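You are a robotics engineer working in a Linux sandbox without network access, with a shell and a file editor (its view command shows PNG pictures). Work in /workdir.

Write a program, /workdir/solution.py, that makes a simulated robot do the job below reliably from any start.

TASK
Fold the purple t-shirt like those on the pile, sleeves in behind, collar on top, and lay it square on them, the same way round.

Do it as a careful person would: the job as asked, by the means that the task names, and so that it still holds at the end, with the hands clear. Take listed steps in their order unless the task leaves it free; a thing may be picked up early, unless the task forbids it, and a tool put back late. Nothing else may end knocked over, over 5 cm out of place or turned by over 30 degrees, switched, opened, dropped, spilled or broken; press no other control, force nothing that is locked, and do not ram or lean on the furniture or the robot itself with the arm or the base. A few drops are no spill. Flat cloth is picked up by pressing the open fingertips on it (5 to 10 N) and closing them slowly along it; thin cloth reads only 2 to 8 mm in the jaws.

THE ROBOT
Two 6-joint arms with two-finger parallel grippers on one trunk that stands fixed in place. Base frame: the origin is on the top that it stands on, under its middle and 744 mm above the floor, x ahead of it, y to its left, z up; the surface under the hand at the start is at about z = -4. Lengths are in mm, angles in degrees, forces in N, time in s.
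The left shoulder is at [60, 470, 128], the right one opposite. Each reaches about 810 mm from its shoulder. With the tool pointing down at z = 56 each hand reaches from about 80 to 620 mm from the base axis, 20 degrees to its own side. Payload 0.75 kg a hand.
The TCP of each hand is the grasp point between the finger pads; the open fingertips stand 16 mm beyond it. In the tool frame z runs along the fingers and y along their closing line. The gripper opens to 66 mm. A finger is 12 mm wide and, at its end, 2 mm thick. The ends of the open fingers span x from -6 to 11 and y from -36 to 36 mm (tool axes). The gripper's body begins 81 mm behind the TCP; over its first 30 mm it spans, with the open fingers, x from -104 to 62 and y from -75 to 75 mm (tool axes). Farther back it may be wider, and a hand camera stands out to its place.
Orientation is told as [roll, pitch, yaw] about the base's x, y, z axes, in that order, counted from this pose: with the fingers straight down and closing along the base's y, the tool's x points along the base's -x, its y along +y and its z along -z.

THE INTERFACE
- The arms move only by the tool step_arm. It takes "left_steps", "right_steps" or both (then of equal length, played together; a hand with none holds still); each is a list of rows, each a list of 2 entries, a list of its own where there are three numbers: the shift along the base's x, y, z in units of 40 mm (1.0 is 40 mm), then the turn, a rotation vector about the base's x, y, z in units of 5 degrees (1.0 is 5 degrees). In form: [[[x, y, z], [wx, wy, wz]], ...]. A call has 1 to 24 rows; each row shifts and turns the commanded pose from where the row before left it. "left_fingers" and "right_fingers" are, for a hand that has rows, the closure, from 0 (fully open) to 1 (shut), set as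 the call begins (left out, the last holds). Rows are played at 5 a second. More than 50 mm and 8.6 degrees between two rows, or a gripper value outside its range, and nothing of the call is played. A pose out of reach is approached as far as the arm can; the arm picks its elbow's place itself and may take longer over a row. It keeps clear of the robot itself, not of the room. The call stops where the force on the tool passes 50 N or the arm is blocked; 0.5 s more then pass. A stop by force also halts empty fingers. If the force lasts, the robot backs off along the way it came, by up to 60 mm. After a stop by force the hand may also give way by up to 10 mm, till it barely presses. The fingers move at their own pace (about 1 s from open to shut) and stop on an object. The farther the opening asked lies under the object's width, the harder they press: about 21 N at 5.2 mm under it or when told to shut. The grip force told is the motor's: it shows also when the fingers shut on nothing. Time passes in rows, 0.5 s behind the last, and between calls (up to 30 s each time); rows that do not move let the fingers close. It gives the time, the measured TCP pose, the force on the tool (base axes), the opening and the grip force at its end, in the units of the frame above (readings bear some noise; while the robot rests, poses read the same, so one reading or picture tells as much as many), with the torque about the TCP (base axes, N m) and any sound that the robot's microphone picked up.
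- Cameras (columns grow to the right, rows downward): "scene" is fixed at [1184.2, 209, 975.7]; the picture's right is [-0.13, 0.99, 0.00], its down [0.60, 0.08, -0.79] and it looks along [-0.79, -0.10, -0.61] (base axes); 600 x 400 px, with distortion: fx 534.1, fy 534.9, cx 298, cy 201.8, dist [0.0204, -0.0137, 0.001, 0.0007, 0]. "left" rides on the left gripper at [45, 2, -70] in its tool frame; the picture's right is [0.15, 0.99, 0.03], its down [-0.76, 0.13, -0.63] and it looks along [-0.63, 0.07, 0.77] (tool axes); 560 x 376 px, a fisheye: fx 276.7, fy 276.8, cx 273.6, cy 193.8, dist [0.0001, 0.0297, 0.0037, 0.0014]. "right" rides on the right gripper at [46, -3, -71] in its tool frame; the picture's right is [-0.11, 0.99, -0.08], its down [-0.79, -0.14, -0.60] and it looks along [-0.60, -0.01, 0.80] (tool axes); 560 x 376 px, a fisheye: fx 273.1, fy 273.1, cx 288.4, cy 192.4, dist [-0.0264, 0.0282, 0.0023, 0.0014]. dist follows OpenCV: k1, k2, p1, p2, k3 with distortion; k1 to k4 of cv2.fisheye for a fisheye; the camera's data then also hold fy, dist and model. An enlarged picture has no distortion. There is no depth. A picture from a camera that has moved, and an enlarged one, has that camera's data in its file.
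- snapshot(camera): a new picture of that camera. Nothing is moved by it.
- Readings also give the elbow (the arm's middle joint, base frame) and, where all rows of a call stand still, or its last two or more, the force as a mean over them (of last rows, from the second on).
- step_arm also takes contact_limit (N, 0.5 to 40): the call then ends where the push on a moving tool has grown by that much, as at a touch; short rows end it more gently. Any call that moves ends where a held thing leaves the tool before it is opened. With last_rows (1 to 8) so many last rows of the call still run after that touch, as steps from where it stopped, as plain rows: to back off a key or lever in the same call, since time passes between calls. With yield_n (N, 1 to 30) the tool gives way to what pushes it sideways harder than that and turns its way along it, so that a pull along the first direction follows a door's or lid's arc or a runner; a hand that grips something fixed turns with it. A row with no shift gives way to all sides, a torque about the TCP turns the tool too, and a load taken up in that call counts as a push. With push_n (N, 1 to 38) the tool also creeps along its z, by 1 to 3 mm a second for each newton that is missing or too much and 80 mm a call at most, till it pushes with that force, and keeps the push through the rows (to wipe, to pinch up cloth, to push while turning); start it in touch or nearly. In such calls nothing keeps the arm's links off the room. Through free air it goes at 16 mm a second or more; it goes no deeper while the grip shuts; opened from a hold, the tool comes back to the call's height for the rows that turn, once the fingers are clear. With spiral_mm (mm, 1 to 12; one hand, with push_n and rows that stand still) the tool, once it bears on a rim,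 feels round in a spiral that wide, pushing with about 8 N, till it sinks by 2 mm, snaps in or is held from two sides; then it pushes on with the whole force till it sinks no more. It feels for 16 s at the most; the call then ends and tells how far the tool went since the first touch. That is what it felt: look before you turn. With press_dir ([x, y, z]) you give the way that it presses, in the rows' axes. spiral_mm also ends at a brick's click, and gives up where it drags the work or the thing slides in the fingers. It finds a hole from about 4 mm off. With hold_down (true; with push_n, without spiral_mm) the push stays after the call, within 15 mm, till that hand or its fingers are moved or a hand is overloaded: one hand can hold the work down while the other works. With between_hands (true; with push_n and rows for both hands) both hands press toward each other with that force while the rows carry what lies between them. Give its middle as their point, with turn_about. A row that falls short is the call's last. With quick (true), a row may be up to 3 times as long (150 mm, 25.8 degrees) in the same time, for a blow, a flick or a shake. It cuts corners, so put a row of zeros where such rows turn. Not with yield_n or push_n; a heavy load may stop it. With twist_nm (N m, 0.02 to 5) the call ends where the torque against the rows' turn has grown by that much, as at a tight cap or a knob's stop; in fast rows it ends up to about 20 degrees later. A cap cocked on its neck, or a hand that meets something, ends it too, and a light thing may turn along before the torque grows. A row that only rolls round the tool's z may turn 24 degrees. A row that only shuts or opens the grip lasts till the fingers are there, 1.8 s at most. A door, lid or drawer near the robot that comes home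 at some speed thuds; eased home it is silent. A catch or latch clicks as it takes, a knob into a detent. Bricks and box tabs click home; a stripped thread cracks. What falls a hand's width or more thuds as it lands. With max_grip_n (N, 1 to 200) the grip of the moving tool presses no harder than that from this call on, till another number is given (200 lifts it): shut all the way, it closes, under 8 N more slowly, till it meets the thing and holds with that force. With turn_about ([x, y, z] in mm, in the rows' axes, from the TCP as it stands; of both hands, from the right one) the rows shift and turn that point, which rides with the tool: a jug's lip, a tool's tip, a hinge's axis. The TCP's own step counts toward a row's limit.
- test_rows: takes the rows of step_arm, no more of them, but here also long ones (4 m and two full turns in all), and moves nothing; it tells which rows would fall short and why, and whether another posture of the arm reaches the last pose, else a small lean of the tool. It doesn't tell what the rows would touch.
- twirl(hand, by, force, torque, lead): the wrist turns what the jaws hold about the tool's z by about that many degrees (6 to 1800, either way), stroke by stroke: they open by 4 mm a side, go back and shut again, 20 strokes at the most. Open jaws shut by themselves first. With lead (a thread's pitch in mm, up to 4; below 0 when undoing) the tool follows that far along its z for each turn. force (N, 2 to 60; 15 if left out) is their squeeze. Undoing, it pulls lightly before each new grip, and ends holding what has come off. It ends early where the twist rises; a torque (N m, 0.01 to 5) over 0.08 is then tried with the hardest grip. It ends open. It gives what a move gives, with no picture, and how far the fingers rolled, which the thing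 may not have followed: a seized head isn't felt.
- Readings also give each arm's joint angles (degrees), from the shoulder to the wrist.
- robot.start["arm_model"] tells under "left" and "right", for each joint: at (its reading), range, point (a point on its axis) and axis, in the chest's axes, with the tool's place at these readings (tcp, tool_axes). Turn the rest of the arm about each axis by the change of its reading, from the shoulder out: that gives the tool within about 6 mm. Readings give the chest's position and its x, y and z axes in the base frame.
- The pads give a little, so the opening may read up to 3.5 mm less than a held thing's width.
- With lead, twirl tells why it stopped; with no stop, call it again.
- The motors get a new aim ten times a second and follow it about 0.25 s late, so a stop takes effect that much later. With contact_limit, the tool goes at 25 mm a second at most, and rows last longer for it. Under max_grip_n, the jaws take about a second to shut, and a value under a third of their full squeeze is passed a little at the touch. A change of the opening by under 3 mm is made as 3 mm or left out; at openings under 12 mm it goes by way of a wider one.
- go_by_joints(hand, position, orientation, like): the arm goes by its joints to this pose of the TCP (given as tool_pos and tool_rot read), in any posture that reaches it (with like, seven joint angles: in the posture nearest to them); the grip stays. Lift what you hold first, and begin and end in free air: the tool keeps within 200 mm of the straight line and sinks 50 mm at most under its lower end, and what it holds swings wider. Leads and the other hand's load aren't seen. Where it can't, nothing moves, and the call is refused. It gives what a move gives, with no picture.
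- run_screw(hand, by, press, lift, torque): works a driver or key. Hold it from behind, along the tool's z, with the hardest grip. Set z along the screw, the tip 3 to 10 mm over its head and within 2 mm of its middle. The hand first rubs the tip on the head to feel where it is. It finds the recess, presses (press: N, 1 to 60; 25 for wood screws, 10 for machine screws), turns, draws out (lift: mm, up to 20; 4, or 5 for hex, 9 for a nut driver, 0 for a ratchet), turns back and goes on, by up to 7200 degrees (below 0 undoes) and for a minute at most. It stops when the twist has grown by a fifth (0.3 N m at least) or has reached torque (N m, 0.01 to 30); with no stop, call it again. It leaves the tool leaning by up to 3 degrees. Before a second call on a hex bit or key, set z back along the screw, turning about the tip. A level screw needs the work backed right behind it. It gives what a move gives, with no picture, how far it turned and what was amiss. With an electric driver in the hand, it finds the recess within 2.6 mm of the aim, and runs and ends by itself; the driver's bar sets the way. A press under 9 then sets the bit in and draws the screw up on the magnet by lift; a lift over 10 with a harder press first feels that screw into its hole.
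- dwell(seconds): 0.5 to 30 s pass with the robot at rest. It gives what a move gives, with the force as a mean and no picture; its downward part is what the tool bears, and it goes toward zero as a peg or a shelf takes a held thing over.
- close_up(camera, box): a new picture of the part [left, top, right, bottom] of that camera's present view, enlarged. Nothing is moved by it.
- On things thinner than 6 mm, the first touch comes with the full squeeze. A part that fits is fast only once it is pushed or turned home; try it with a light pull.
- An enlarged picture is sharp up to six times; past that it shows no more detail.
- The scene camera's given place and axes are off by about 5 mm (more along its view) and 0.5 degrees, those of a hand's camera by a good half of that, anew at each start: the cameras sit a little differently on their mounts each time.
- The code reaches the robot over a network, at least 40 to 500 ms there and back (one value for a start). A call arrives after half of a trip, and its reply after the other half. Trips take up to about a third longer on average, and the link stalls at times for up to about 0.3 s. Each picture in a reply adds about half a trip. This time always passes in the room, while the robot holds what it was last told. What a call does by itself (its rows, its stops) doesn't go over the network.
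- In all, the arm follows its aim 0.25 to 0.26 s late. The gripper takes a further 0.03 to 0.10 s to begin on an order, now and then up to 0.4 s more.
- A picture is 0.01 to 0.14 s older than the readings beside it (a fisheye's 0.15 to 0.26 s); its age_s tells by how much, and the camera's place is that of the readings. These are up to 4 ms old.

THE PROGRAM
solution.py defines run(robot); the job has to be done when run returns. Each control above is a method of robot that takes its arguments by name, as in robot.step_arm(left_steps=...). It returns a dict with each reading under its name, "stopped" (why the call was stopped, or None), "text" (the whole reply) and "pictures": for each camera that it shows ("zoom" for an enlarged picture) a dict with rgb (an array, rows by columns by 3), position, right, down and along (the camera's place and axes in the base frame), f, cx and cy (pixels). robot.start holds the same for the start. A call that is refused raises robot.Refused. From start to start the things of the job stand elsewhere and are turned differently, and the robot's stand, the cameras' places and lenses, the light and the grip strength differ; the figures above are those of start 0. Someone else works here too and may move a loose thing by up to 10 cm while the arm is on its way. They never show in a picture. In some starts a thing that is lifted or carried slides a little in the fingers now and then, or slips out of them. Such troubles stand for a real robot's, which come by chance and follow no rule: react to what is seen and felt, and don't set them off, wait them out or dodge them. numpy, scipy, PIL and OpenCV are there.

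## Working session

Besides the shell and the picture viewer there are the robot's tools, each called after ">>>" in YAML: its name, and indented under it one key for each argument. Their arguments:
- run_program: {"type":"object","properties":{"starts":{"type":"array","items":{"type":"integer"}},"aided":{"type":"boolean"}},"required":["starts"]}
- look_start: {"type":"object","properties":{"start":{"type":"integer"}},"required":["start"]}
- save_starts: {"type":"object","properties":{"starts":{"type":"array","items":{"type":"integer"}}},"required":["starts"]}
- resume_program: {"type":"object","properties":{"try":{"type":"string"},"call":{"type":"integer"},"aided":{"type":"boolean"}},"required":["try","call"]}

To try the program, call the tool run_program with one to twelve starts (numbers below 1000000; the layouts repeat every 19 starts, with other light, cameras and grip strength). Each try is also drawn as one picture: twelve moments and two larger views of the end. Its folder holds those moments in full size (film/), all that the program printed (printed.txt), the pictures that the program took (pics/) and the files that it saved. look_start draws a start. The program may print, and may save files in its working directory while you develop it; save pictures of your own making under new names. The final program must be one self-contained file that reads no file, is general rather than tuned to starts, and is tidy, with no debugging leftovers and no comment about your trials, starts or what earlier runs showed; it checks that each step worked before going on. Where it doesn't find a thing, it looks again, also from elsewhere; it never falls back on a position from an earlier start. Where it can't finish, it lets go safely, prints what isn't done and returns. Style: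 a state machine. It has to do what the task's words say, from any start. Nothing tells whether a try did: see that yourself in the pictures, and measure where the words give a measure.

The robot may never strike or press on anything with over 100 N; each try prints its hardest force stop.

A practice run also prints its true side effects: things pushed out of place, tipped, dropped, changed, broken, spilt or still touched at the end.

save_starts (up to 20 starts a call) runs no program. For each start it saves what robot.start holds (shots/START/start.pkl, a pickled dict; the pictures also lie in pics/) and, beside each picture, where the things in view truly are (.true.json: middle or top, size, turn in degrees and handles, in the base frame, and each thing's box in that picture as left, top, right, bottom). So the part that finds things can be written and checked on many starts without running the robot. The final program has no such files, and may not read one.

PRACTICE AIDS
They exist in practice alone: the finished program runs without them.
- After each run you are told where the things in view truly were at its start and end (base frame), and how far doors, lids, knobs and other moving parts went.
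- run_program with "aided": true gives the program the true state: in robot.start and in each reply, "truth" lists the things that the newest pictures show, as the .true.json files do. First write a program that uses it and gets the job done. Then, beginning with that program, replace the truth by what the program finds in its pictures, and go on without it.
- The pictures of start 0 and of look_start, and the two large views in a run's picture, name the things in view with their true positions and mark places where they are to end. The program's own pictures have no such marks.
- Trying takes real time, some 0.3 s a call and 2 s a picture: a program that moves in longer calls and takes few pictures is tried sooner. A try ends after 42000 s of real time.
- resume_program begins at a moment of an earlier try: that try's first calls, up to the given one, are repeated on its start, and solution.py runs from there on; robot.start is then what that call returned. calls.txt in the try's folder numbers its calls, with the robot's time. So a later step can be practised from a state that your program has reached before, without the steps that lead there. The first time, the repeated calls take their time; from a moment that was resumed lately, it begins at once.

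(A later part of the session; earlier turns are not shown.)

View /workdir/m.png

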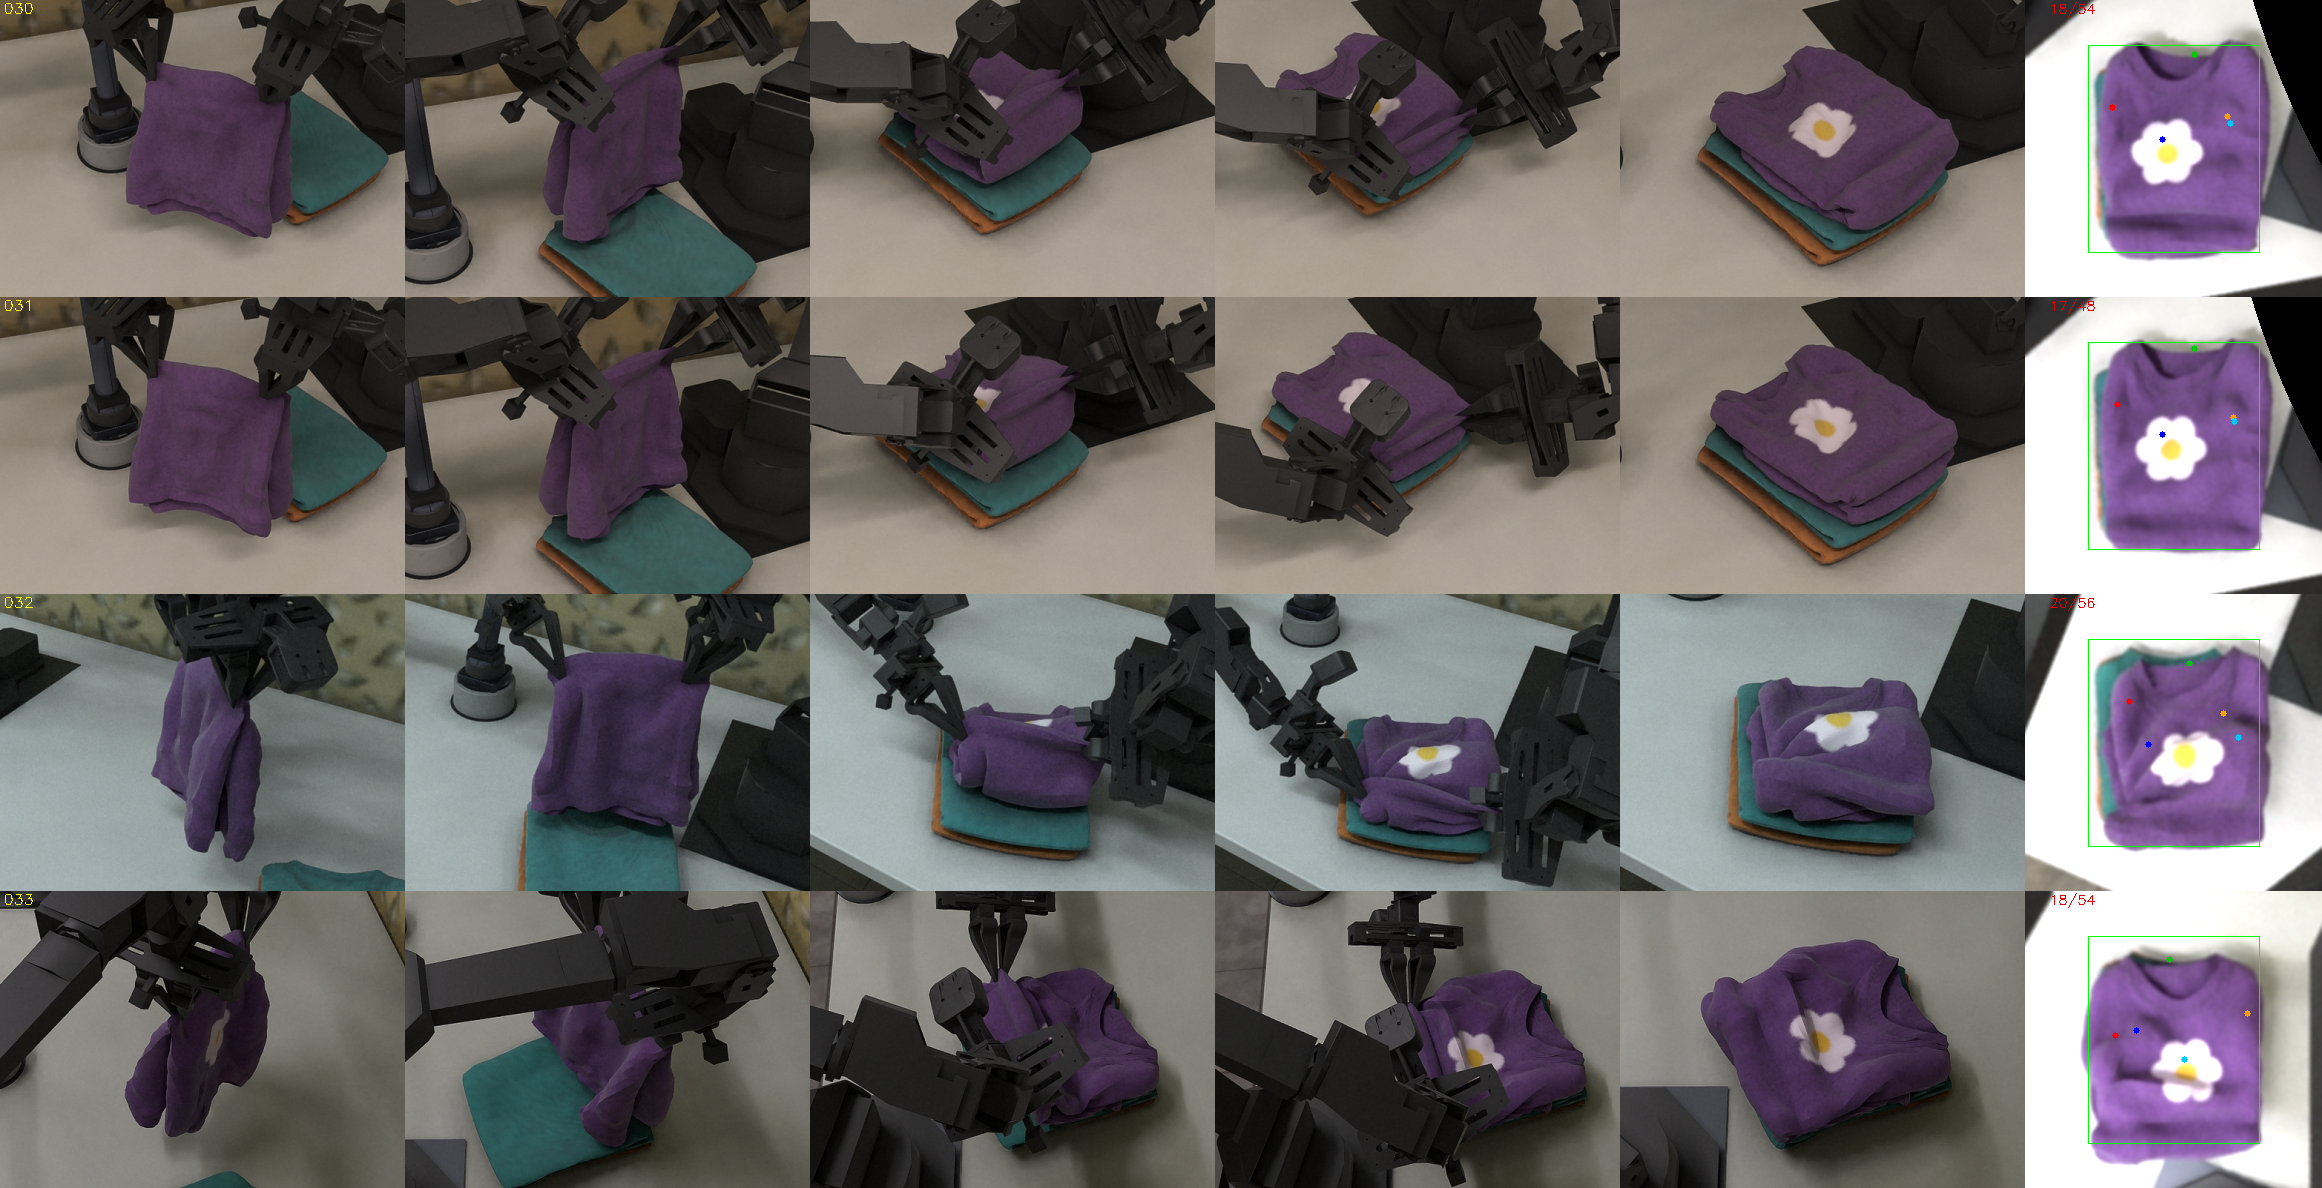

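```bash
cd /workdir; ls; ls src dev; wc -l src/*.py; ls runs | tail -20
```

```text
__pycache__
dev
m.png
m1.png
m2.png
pics
runs
shots
solution.py
src
src_v1
src_v2
src_v3
src_v4
src_v5
src_v6
src_v7
src_v8
start0
dev:
c2.py
c3.py
c4.py
cal1.py
dbg.py
dry.py
dry.sh
dry_seq.py
e1.py
e10.py
e11.py
e12.py
e13.py
e14.py
e15.py
e16.py
e17.py
e18.py
e19.py
e2.py
e3.py
e4.py
e5.py
e6.py
e7.py
e8.py
e9.py
f1.py
f2.py
f3.py
geo.py
grips.py
lib0.py
lib1.py
load.py
maps.py
mont.py
p1.py
ph.py
r0.py
r1.py
s1.py
st.sh
st2.sh
t20.py
t21.py
t22.py
t23.py
t24.py
t25.py
t26.py
t27.py
t28.py
t29.py
t30.py
tab.py
ten.py
v1.py
v10.py
v2.py
v3.py
v4.py
v5.py
v6.py
v7.py
v8.py
v9.py
x0.py
x1.py
x2.py

src:
a_geometry.py
b_arms.py
c_camera.py
d_map.py
d_shirt.py
e_cloth.py
f_job.py
   83 src/a_geometry.py
  283 src/b_arms.py
  114 src/c_camera.py
  140 src/d_map.py
  147 src/d_shirt.py
  211 src/e_cloth.py
  466 src/f_job.py
 1444 total
026_start220
026_start221
027_start222
027_start224
027_start225
027_start226
027_start227
027_start229
027_start233
027_start234
027_start235
027_start236
027_start240
027_start244
028_start236
029_start236
030_start236
031_start236
032_start225
033_start234
```

```bash
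cd /workdir; cat src/f_job.py
```

```text
# ----------------------------------------------------------------- the job

def nearest_on(mask, point):
    points = GRID[mask]
    if not len(points):
        raise Setback("no place to pinch the shirt")
    return points[norm(points - point).argmin()]


def last_inside(mask, start, way, inset):
    """The farthest point on a ray that lies this far inside the mask."""
    ray = start + np.arange(0, 470)[:, None] * way
    inside = np.flatnonzero(value_at(depth_inside(mask), ray) > inset)
    if not len(inside):
        raise Setback("the shirt does not lie as expected")
    return ray[inside[-1]]


def farthest_pair(rim):
    apart = norm(rim[:, None] - rim)
    return rim[list(np.unravel_index(apart.argmax(), apart.shape))]


def hem_like_pair(rim):
    """The ends of a long, straight stretch of the rim between sharp corners that does not face the robot."""
    first, count = np.mgrid[:len(rim), 45:86].reshape(2, -1)
    ends = np.stack([first, (first + count) % len(rim)], -1)
    chord = rim[ends[:, 0]] - rim[ends[:, 1]]
    score = turning(rim).clip(0, 90)[ends].sum(1) - 3 * (4 * count - norm(chord)) + 0.3 * norm(chord)
    return rim[ends[(score - 90 * (unit(chord)[:, 1] > 0.9)).argmax()]]


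def arch(poses, ways, parts, height, lean):
    """Stops that turn a flap over, each pinch by its way; parts run from -1 at the start to 1 at the end."""
    stops = []
    for part in parts:
        rise, share = (1 - abs(part) ** 1.4) ** (1 / 1.4), (part + 1) / 2
        stops.append({hand: np.r_[pose[:2] + share * ways[hand], TABLE_Z + height + rise * norm(ways[hand]) / 2,
                                  pose[3], share * lean + (1 - share) * unit(lean) * (pose[4:] @ unit(lean))]
                      for hand, pose in poses.items()})
    return stops


def carried(poses, angle, path, pull, tilt):
    """Stops for two pinches at the corners of a folded shirt's end, which points along this angle.

    An entry of the path gives a frame between the pinches that points out of that end, its height, and the
    fingers' lean along it. The hands part by `pull` and point inward by `tilt`.
    """
    start = Frame(np.mean(list(poses.values()), 0), angle)
    asides = {hand: start.to_local(pose[:2])[1] for hand, pose in poses.items()}
    return [{hand: np.r_[frame.to_table([0, aside + pull * np.sign(aside)]), z, poses[hand][3] + frame.angle - angle,
                         lean * frame.along - tilt * np.sign(aside) * frame.across]
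             for hand, aside in asides.items()} for frame, z, lean in path]


def flaws(leniency, measures):
    """The names of those measures, given as (value, least, most), that are out of bounds."""
    return [f"{name} ({value:.0f})" for name, (value, least, most) in measures.items()
            if not abs(value - (least + most) / 2) <= leniency * (most - least) / 2]


VIEWPOINTS = [(345, 235), (215, 165)], [(420, 380), (150, 215)]
ALLOWANCE = {"recover": 10, "shake_out": 8, "spread": 18, "lay_by_shoulders": 8, "lay_sideways": 20, "fold_first_side": 8,
             "reopen": 4, "fold_second_side": 9, "halve": 7, "stack": 6, "unstack": 3}


class Job:
    """The states of the job. Each one acts or looks, and names the state that follows."""

    def __init__(self, robot):
        self.hands = Worker(robot)
        self.tries, self.recent = collections.Counter(), collections.Counter()
        self.checkpoint, self.setbacks = "prepare", 0
        self.undone = "the purple t-shirt is not folded and not on the pile"

    def step(self, state):
        self.tries[state] += 1
        self.recent[state] += 1
        if self.tries[state] > ALLOWANCE.get(state, np.inf):
            raise GiveUp(f"no tries are left for the step {state}")
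        if state.startswith("check"):
            self.checkpoint = state
        try:
            following = getattr(self, state)()
        except Setback as setback:
            print(f"Setback in {state}: {setback}")
            self.setbacks += 1
            return "recover"
        if state != "recover" and state != self.checkpoint:
            self.setbacks = 0
        return following

    def passes(self, step, measures):
        """Whether a step's result will do; the bounds widen when it has had to be done again."""
        found = flaws(1 + 0.25 * max(0, self.recent[step] - 1), measures)
        if found:
            print(f"Not good enough after {step}: {', '.join(found)}")
        return not found

    # ---- seeing

    def prepare(self):
        views = self.hands.calibrate()
        self.edge = Overhead(views, TABLE_Z).front_edge()
        for places in VIEWPOINTS:
            overhead = Overhead(self.hands.survey(places), PILE_TOP - 7)
            mask = overhead.pile(self.edge)
            if area(mask) > 0.17 * FLAT_AREA:
                break
        else:
            raise GiveUp("the pile is not in sight")
        pile = Oblong(mask)
        self.pile = self.hands.pile = max(pile, Oblong(mask, pile.frame.angle + 180),
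                                          key=lambda oblong: collar_strength(overhead, oblong))
        self.size = self.pile.size
        # The side folds give a little while the shirt hangs, so they are made narrower than the pile.
        self.width = self.size[1] - 5
        self.hem_hand, self.collar_hand = HANDS if self.pile.frame.origin[1] > 0 else HANDS[::-1]
        self.far = SIDE[self.hem_hand]
        return "check_shirt"

    def note_pile(self, views):
        mask = Overhead(views, PILE_TOP - 7).pile(self.edge)
        if 0.94 < area(mask) / self.size.prod() < 1.15:
            self.pile = self.hands.pile = Oblong(mask, self.pile.frame.angle)

    def note_shirt(self, views, height):
        self.overhead, self.height = Overhead(views, height), height
        self.mask = self.overhead.shirt()
        self.emblem = self.overhead.emblem(self.mask)
        self.face_up = self.overhead.print_area(self.mask) > 250
        return area(self.mask) > 0.05 * FLAT_AREA

    def look(self, height=TABLE_Z + 4):
        for places in VIEWPOINTS:
            views = self.hands.survey(places)
            self.note_pile(views)
            if self.note_shirt(views, height):
                return
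        raise GiveUp("the purple t-shirt is not in sight")

    def pinchable(self, inset):
        """Where the hands can get at the shirt; after setbacks, only farther inside its outline."""
        inset += 4 * min(self.setbacks, 2)
        return ((depth_inside(self.mask) > inset) & (self.edge.to_local(GRID)[..., 0] < -22)
                & (clearance(at_height(GRID, 10.0)) > 25) & (self.pile.beyond(GRID) > 35))

    def pinch(self, poses, rise=(0,), **options):
        return self.hands.pinch(poses, self.mask, np.add(self.height, rise), wary=not self.setbacks, **options)

    def corners(self, oblong, inset, depth):
        """Places inside the left and the right corner of the end toward which a folded shirt's oblong points."""
        frame, along = oblong.frame, oblong.size[0] / 2 - 55
        sides = np.array([last_inside(self.mask, frame.to_table([along, 0]), way, 0) - inset * way
                          for way in (frame.across, -frame.across)])
        end = min(frame.to_local(last_inside(self.mask, side, frame.along, 0))[0] for side in sides)
        return sides + (end - depth - along) * frame.along

    # ---- laying

    def site(self, length, depth, on_table):
        """Where to lay a cloth: a frame at the middle of its near edge, pointing away from the robot."""
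        plan = np.stack(np.meshgrid(np.linspace(0, depth, 9), np.linspace(-0.5, 0.5, 11) * length), -1)
        side = SIDE[self.hem_hand]
        best = np.inf, None
        for x, y, angle in itertools.product(range(75, 220, 10), range(-180, 181, 10), range(-15, 16, 5)):
            frame = Frame([x, y], angle)
            points = frame.to_table(plan)
            cost = (10 * max(0, 38 - self.pile.beyond(points).min())
                    + 10 * max(0, 78 - norm(points).min())
                    + 3 * max(0, -clearance(at_height(points[[0, -1], 0], 10.0)).min())
                    + 2 * max(0, self.edge.to_local(frame.to_table([on_table, -100 * side]))[0])
                    + 0.3 * abs(y + 80 * side) + 0.3 * abs(x - 135) + 4 * abs(angle))
            if cost < best[0]:
                best = cost, frame
        return best[1]

    def pair_poses(self, spots, angle, closings=None, slack=0.02):
        """Poses for two pinches whose line is to be turned to this angle, and their cost."""
        line = bearing(spots["left"] - spots["right"])
        turn = wrap(angle - line)
        poses, cost = self.hands.choose({hand: self.hands.pinch_options(
            hand, spots[hand], closings[hand] if closings else line + 90, turn, slack) for hand in HANDS})
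        return poses, cost + 0.2 * abs(turn) + 4 * max(0, abs(turn) - 120)

    def lay_out(self, poses, site, drop, widest):
        """Pinch, lift and stretch the shirt, and draw it onto the table toward the robot."""
        hands, angle = self.hands, site.angle + 90
        self.pinch(poses)
        station = np.array([320, site.origin[1] / 2])
        width = hands.stretch(station, drop + 45, angle, hands.lift_pair(station, drop + 45, angle), widest)
        far = min(self.edge.origin[0] + 110, 585) - site.origin[0] - 200 * abs(site.along[1])
        path = [(far, drop), (0.88 * far, 0.82 * drop), (0.36 * far, 0.42 * drop), (25, 26), (0, TABLE_Z + 11)]
        hands.go([hands.pair(site.to_table([ahead, 0]) * [1, 1 - 0.3 * z / drop], z, angle, width)
                  for ahead, z in path], pace=[45, 35, 35, 30, 20])
        hands.let_go(HANDS)

    def recover(self):
        """Put down whatever is still held, and look again."""
        hands = self.hands
        lifted = [hand for hand in HANDS if hands.holds(hand) and hands.pose(hand)[2] > 70]
        if not lifted:
            hands.let_go(HANDS)
            return self.checkpoint
        other = HANDS[lifted[0] == "left"]
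        hands.let_go([other])
        hands.go([{other: hands.outward(other, 300, 400, 300, 0, 0)}])
        hands.trail_out(lifted[0])
        return "check_shirt"

    # ---- opening the shirt out

    def check_shirt(self):
        self.look()
        spreads, lays, turns, folds = (self.recent[state] for state in
                                       ("spread", "lay_sideways", "lay_by_shoulders", "fold_first_side"))
        if area(self.mask & self.pinchable(-10)) < 0.5 * area(self.mask) or spreads >= 6 or lays >= 8 + 2 * folds:
            return "shake_out"
        if area(self.mask) < 0.5 * FLAT_AREA:
            return "spread"
        self.shirt = shirt = Shirt(self.mask, self.emblem, self.edge)
        if shirt.score < 550:
            return "spread"
        length = norm(shirt.place([410, 89 * self.far]) - shirt.place([0, 89 * self.far]))
        toward = shirt.frame.along[1] * SIDE[self.collar_hand]
        flat = shirt.score > max(950, 1200 - 25 * lays) and length > 350
        stuck = self.face_up and lays + 2 * folds - 6 * turns >= (8 if flat else 5)
        if stuck or toward < -0.6:
            return "lay_by_shoulders"
        return "fold_first_side" if flat and self.emblem is not None and toward > 0.8 else "lay_sideways"

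    def hang_out(self, hand, spot):
        """Lift the shirt by one place, so that its folds fall out, and lay it on the table anew."""
        hands, other = self.hands, HANDS[hand == "left"]
        poses, _ = hands.choose({hand: hands.pinch_options(hand, spot, 0.0, slack=0.0, flips=[0])})
        self.pinch(poses, opening=56)
        hands.go([{other: hands.outward(other, 300, 400, 300, 0, 0)}])
        hands.trail_out(hand)
        self.recent.clear()
        return "check_shirt"

    def shake_out(self):
        middle = GRID[self.mask].mean(0)
        spot = nearest_on(self.pinchable(12), middle + 300 * heading(140 * self.tries["shake_out"]))
        return self.hang_out(HANDS[int(spot[1] < 0)], spot)

    def spread(self):
        """Lay out a shirt whose parts cannot be told yet: by its farthest ends and by a likely hem in turn."""
        rim, middle = outline(self.mask), GRID[self.mask].mean(0)
        ends = farthest_pair(rim) if self.recent["spread"] % 2 else hem_like_pair(rim)
        apart = norm(ends[0] - ends[1])
        pinchable, widest = self.pinchable(12 if apart > 200 else 22), np.clip(apart + 40, 380, 420)
        spots = {hand: nearest_on(pinchable, end + 18 * unit(middle - end))
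                 for hand, end in zip(HANDS, sorted(ends, key=lambda end: -end[1]))}
        site = self.site(widest + 25, 440, 400)
        poses, _ = self.pair_poses(spots, site.angle + 90,
                                   {hand: bearing(middle - spots[hand]) + 90 for hand in HANDS})
        self.lay_out(poses, site, 440, widest)
        return "check_shirt"

    def lay_by_shoulders(self):
        """This turns the shirt by a quarter, and lets its front and back fall into line."""
        site, pinchable = self.site(400, 400, 380), self.pinchable(11)
        spots = [nearest_on(pinchable, self.shirt.place([378, 138 * side])) for side in (-1, 1)]
        poses, _ = min((self.pair_poses(dict(zip(order, spots)), site.angle + 90) for order in (HANDS, HANDS[::-1])),
                       key=lambda plan: plan[1])
        self.lay_out(poses, site, 400, 300)
        return "check_shirt"

    def lay_sideways(self):
        """Lay the shirt by a shoulder and the hem's corner below it; by the far ones, this turns it over."""
        shirt, site, pinchable = self.shirt, self.site(410, 380, 340), self.pinchable(11)
        plans = []
        for side in (1, -1):
            places = np.array([[13, 138 * side], [378, 138 * side]])
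            wanted = shirt.place(places)
            found = np.array([nearest_on(pinchable, point) for point in wanted])
            poses, cost = self.pair_poses({self.hem_hand: found[0], self.collar_hand: found[1]}, site.angle + 90)
            sideways = shirt.frame.along[1] * SIDE[self.collar_hand] > 0.8
            cost += (2 * norm(found - wanted).sum() + 150 * (1 - shirt.shows(places[0], 70))
                     + 100 * (1 - shirt.shows(places[1], 70))
                     + 100 * ((side == self.far) == (self.face_up and not sideways)))
            plans.append((cost, poses))
        self.lay_out(min(plans, key=lambda plan: plan[0])[1], site, 365, 420)
        return "check_shirt"

    # ---- folding

    def fold_first_side(self):
        """Hang the shirt from its first fold's line; it comes to lie on its front, that side on top."""
        site, pinchable = self.site(425, 340, 320), self.pinchable(13)
        half = self.width / 2 + 7
        corner, inward, shoulder = self.shirt.place(np.array([[12, 150], [12, 60], [395, half]]) * [1, self.far])
        hem = corner + (152 - half) * unit(inward - corner)
        top = last_inside(self.mask, hem, unit(shoulder - hem), 13)
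        spots = {self.hem_hand: nearest_on(pinchable, hem), self.collar_hand: nearest_on(pinchable, top)}
        self.lay_out(self.pair_poses(spots, site.angle + 90, slack=0.1)[0], site, 335, 410)
        return "check_first_side"

    def check_first_side(self):
        self.look()
        far, half = self.far, self.width / 2
        pattern = resample(np.maximum(PATTERN * [1, far], [0, -half]) * [1, far], 4.0)
        self.shirt = shirt = Shirt(self.mask, None, self.edge, -90 * far + np.arange(-30, 31, 10), pattern)
        folded = shirt.place([[along, -far * half] for along in range(30, 390, 20)])
        folded = shirt.rim[cKDTree(shirt.rim).query(folded)[1]]
        self.line = line = Frame(folded.mean(0), bearing(folded[9:].mean(0) - folded[:9].mean(0)))
        neck = far * neck_of(self.mask, Frame(line.to_table([0, half * far]), line.angle))[0]
        good = self.passes("fold_first_side", {
            "outline": (shirt.score, 1330, 1700),
            "front showing": (self.overhead.print_area(self.mask), -250, 250),
            "neck off the middle": (neck, -11, 14),
            "width at the hem": (far * line.to_local(shirt.place([0, 150 * far]))[1] - half, 139, 177)})
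        return "fold_second_side" if good else "check_shirt"

    def fold_second_side(self):
        """Carry the hem's far corner and the far sleeve over onto the back."""
        hands, shirt, line, far = self.hands, self.shirt, self.line, self.far
        hem, chest = shirt.place([[0, 0], [380, 0]])
        smooth, inward, spots, ways = Frame(hem, bearing(chest - hem)), -far * line.across, {}, {}
        for hand, place, spare in ((self.hem_hand, [16, 138 * far], 0), (self.collar_hand, [323, 221 * far], 22)):
            spots[hand] = nearest_on(self.pinchable(11), shirt.place(place))
            along, across = line.to_local(spots[hand] + (smooth.to_table(place) - shirt.place(place)) / 2)
            ways[hand] = line.to_table([along, far * (2 * self.width + spare) - across]) - spots[hand]

        def later(poses):
            return arch(poses, ways, (-0.7, -0.3, 0.1, 0.5, 0.8, 1.0), 12, -40 * inward)

        _, poses = hands.plan_pinch(spots, dict.fromkeys(HANDS, line.angle + 90), later)
        hands.go(later(self.pinch(poses, opening=36, creep=3 * inward)), pace=25)
        hands.check_hold(HANDS)
        hands.let_go(HANDS)
        return "check_strip"

    def check_strip(self):
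        self.look(TABLE_Z + 8)
        self.strip = strip = Oblong(self.mask, 90 * SIDE[self.hem_hand])
        if not (strip.size[0] > 380 and strip.size[1] < 225) or self.face_up:
            return "check_first_side"
        good = self.passes("fold_second_side", {"width": (strip.size[1] - self.width, -14, 12),
                                                "sticking out": (strip.bulges()[:, 1].max(), -13, 13)})
        return "halve" if good else "reopen"

    def reopen(self):
        """Hang the shirt from its first fold again, so that the second falls open."""
        site, strip, pinchable = self.site(425, 340, 320), self.strip, self.pinchable(9)
        spots = {hand: nearest_on(pinchable, strip.frame.to_table(strip.size / 2 * [end, self.far]))
                 for hand, end in ((self.hem_hand, 0.94), (self.collar_hand, -0.85))}
        self.lay_out(self.pair_poses(spots, site.angle + 90, slack=0.1)[0], site, 335, 400)
        return "check_first_side"

    def halve(self):
        """Lift the hem, draw the shirt to where both hands reach its collar, and lay the hem on the shoulders."""
        hands, strip, length = self.hands, self.strip.frame, self.strip.size[0]
        corners, flap, trail = self.corners(self.strip, 18, 19), length / 2 - 25, 0.72 * length
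        ahead = min(strip.to_local(self.pile.rim)[:, 0].min() + 45, strip.to_local([0, 0])[0] + 175)
        raised = strip.to_table([max(ahead, trail - length / 2), 0])
        raised[0] = np.clip(raised[0], 215, 250)
        way = Frame(raised, strip.angle)

        def drawn(poses):
            rising = Frame(0.7 * corners.mean(0) + 0.3 * raised, strip.angle)
            return carried(poses, strip.angle, [(rising, 100, 0), (way, flap, 0)], 2, 5)

        def folded(poses, collar):
            line = Frame(collar, strip.angle + wrap(bearing(raised - collar) - strip.angle))
            return carried(poses, strip.angle, [
                (Frame(line.to_table([36 + part * flap, 0]), line.angle), 22 + 0.8 * part * flap, 35 - 25 * part)
                for part in (1.0, 0.7, 0.4, 0.15, 0.0)], 2, 5)

        def collar_slide(expected):
            return slide_of(hands.scene(), self.mask, strip.to_table([-length / 2, 0]), 90, [self.height], 56, expected)

        _, poses = min((hands.plan_pinch(dict(zip(order, corners)), dict.fromkeys(HANDS, strip.angle + 180),
                                         lambda poses: drawn(poses) + folded(poses, way.to_table([-trail, 0])))
                        for order in (HANDS, HANDS[::-1])), key=lambda plan: plan[0])
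        collar = strip.to_table([-length / 2, 0]) - collar_slide(np.zeros(2))
        poses = self.pinch(poses, creep=-5 * strip.along)
        hands.go(drawn(poses), pace=25, rest=1)
        hands.check_hold(HANDS)
        collar += collar_slide(way.to_table([-trail, 0]) - collar)
        hands.go(folded(poses, collar), pace=22)
        hands.check_hold(HANDS)
        hands.let_go(HANDS)
        return "check_packet"

    def check_packet(self):
        self.look(TABLE_Z + 14)
        self.packet = packet = Oblong(self.mask, self.strip.frame.angle)
        good = self.passes("halve", {"length": (packet.size[0] - self.size[0], -22, 28),
                                     "width": (packet.size[1] - self.width, -15, 27),
                                     "sticking out": (packet.bulges()[:, 1].max(), -22, 22)})
        return "stack" if good else "shake_out"

    # ---- stacking

    def stack(self):
        """Lift the folded shirt by its fold and draw it onto the pile, which turns its front up."""
        hands, packet, half = self.hands, self.packet.frame, self.packet.size[0] / 2
        self.note_pile([hands.view_over(self.hem_hand, self.pile.frame.origin)])
        spots, pile = self.corners(self.packet, VARIANT["inset"], VARIANT["depth"]), self.pile.frame
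        start, turn = Frame(spots.mean(0), packet.angle), wrap(pile.angle - packet.angle)
        drop, end = 2 * half - VARIANT["drop"], VARIANT["end"] - half
        high = PILE_TOP + drop + 25
        lifted, above = start.to_table([-0.6 * drop, 0]), pile.to_table([end + drop + 5, 0])
        between = np.maximum((lifted + above) / 2, [210, -np.inf])
        places = lifted, (lifted + between) / 2, between, (between + above) / 2, above
        path = [(Frame(start.to_table([-20, 0]), start.angle), 80, 0)]
        path += [(Frame(place, start.angle + turn * i / 4), high, 0) for i, place in enumerate(places)]
        path += [(Frame(pile.to_table([end + along, 0]), start.angle + turn), PILE_TOP + z, lean) for along, z, lean in
                 eval(VARIANT["path"])]

        def later(poses):
            return [hands.within_reach(stop) for stop in carried(poses, packet.angle, path, VARIANT["pull"], 15)]

        order = HANDS if pile.along[0] > 0 else HANDS[::-1]
        _, poses = hands.plan_pinch(dict(zip(order, spots)), dict.fromkeys(HANDS, packet.angle + 180), later, 6)
        poses = self.pinch(poses, rise=(-6, 20), opening=VARIANT["opening"], creep=-8 * packet.along)
        route, _ = hands.route(later(poses))
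        hands.move(route[:4], pace=[30] + [VARIANT["pace"]] * 3)
        hands.check_hold(HANDS)
        self.checkpoint = "check_stack"
        hands.move(route[4:], pace=[VARIANT["pace"]] * 2 + [VARIANT["lay"]] * 5)
        hands.let_go(HANDS, 36)
        return "check_stack"

    def check_stack(self):
        view, pile = self.hands.view_over(self.hem_hand, self.pile.frame.origin), self.pile
        if not self.note_shirt([view], PILE_TOP + 13):
            return "check_shirt"
        packet = Oblong(self.mask, pile.frame.angle)
        edges = packet.extents(pile.frame) - pile.extents(pile.frame) - 3
        emblem = packet.frame.to_local(self.emblem) if self.emblem is not None else [np.inf, np.inf]
        found = flaws(1 + 0.1 * self.tries["unstack"], {
            "edge off the pile's": (abs(edges).max(), -22, 22),
            "size off the pile's": (abs(edges.sum(0)).max(), -23, 23),
            "turned": (wrap(packet.frame.angle - pile.frame.angle), -8, 8),
            "sticking out": ((packet.bulges() - [[0, 0], [10, 0]]).max(), -14, 14),
            "print off the middle": (emblem[1], -22, 22),
            "print's distance from the collar": (packet.extents(packet.frame)[1, 0] - emblem[0], 98, 140),
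            "collar off the middle": (neck_of(self.mask, packet.frame, 30)[0], -20, 20)})
        if not found:
            return "done"
        self.undone = "the purple t-shirt is on the pile, but not neatly: " + ", ".join(found)
        print(self.undone)
        return "unstack"

    def unstack(self):
        self.undone = "the purple t-shirt is not folded and not on the pile"
        on_pile = (depth_inside(self.mask) > 20) & (self.pile.beyond(GRID) < -38)
        if not on_pile.any():
            return "check_shirt"
        spot = nearest_on(on_pile, self.pile.frame.to_table([-66, 48]))
        return self.hang_out(self.hem_hand, np.r_[spot, PILE_TOP + 6])


def run(robot):
    job, state = Job(robot), "prepare"
    try:
        while state != "done":
            state = job.step(state)
        print("Done: the purple t-shirt lies folded on the pile.")
    except GiveUp as reason:
        print(f"Not done: {job.undone} ({reason}).")
    job.hands.retire()
```

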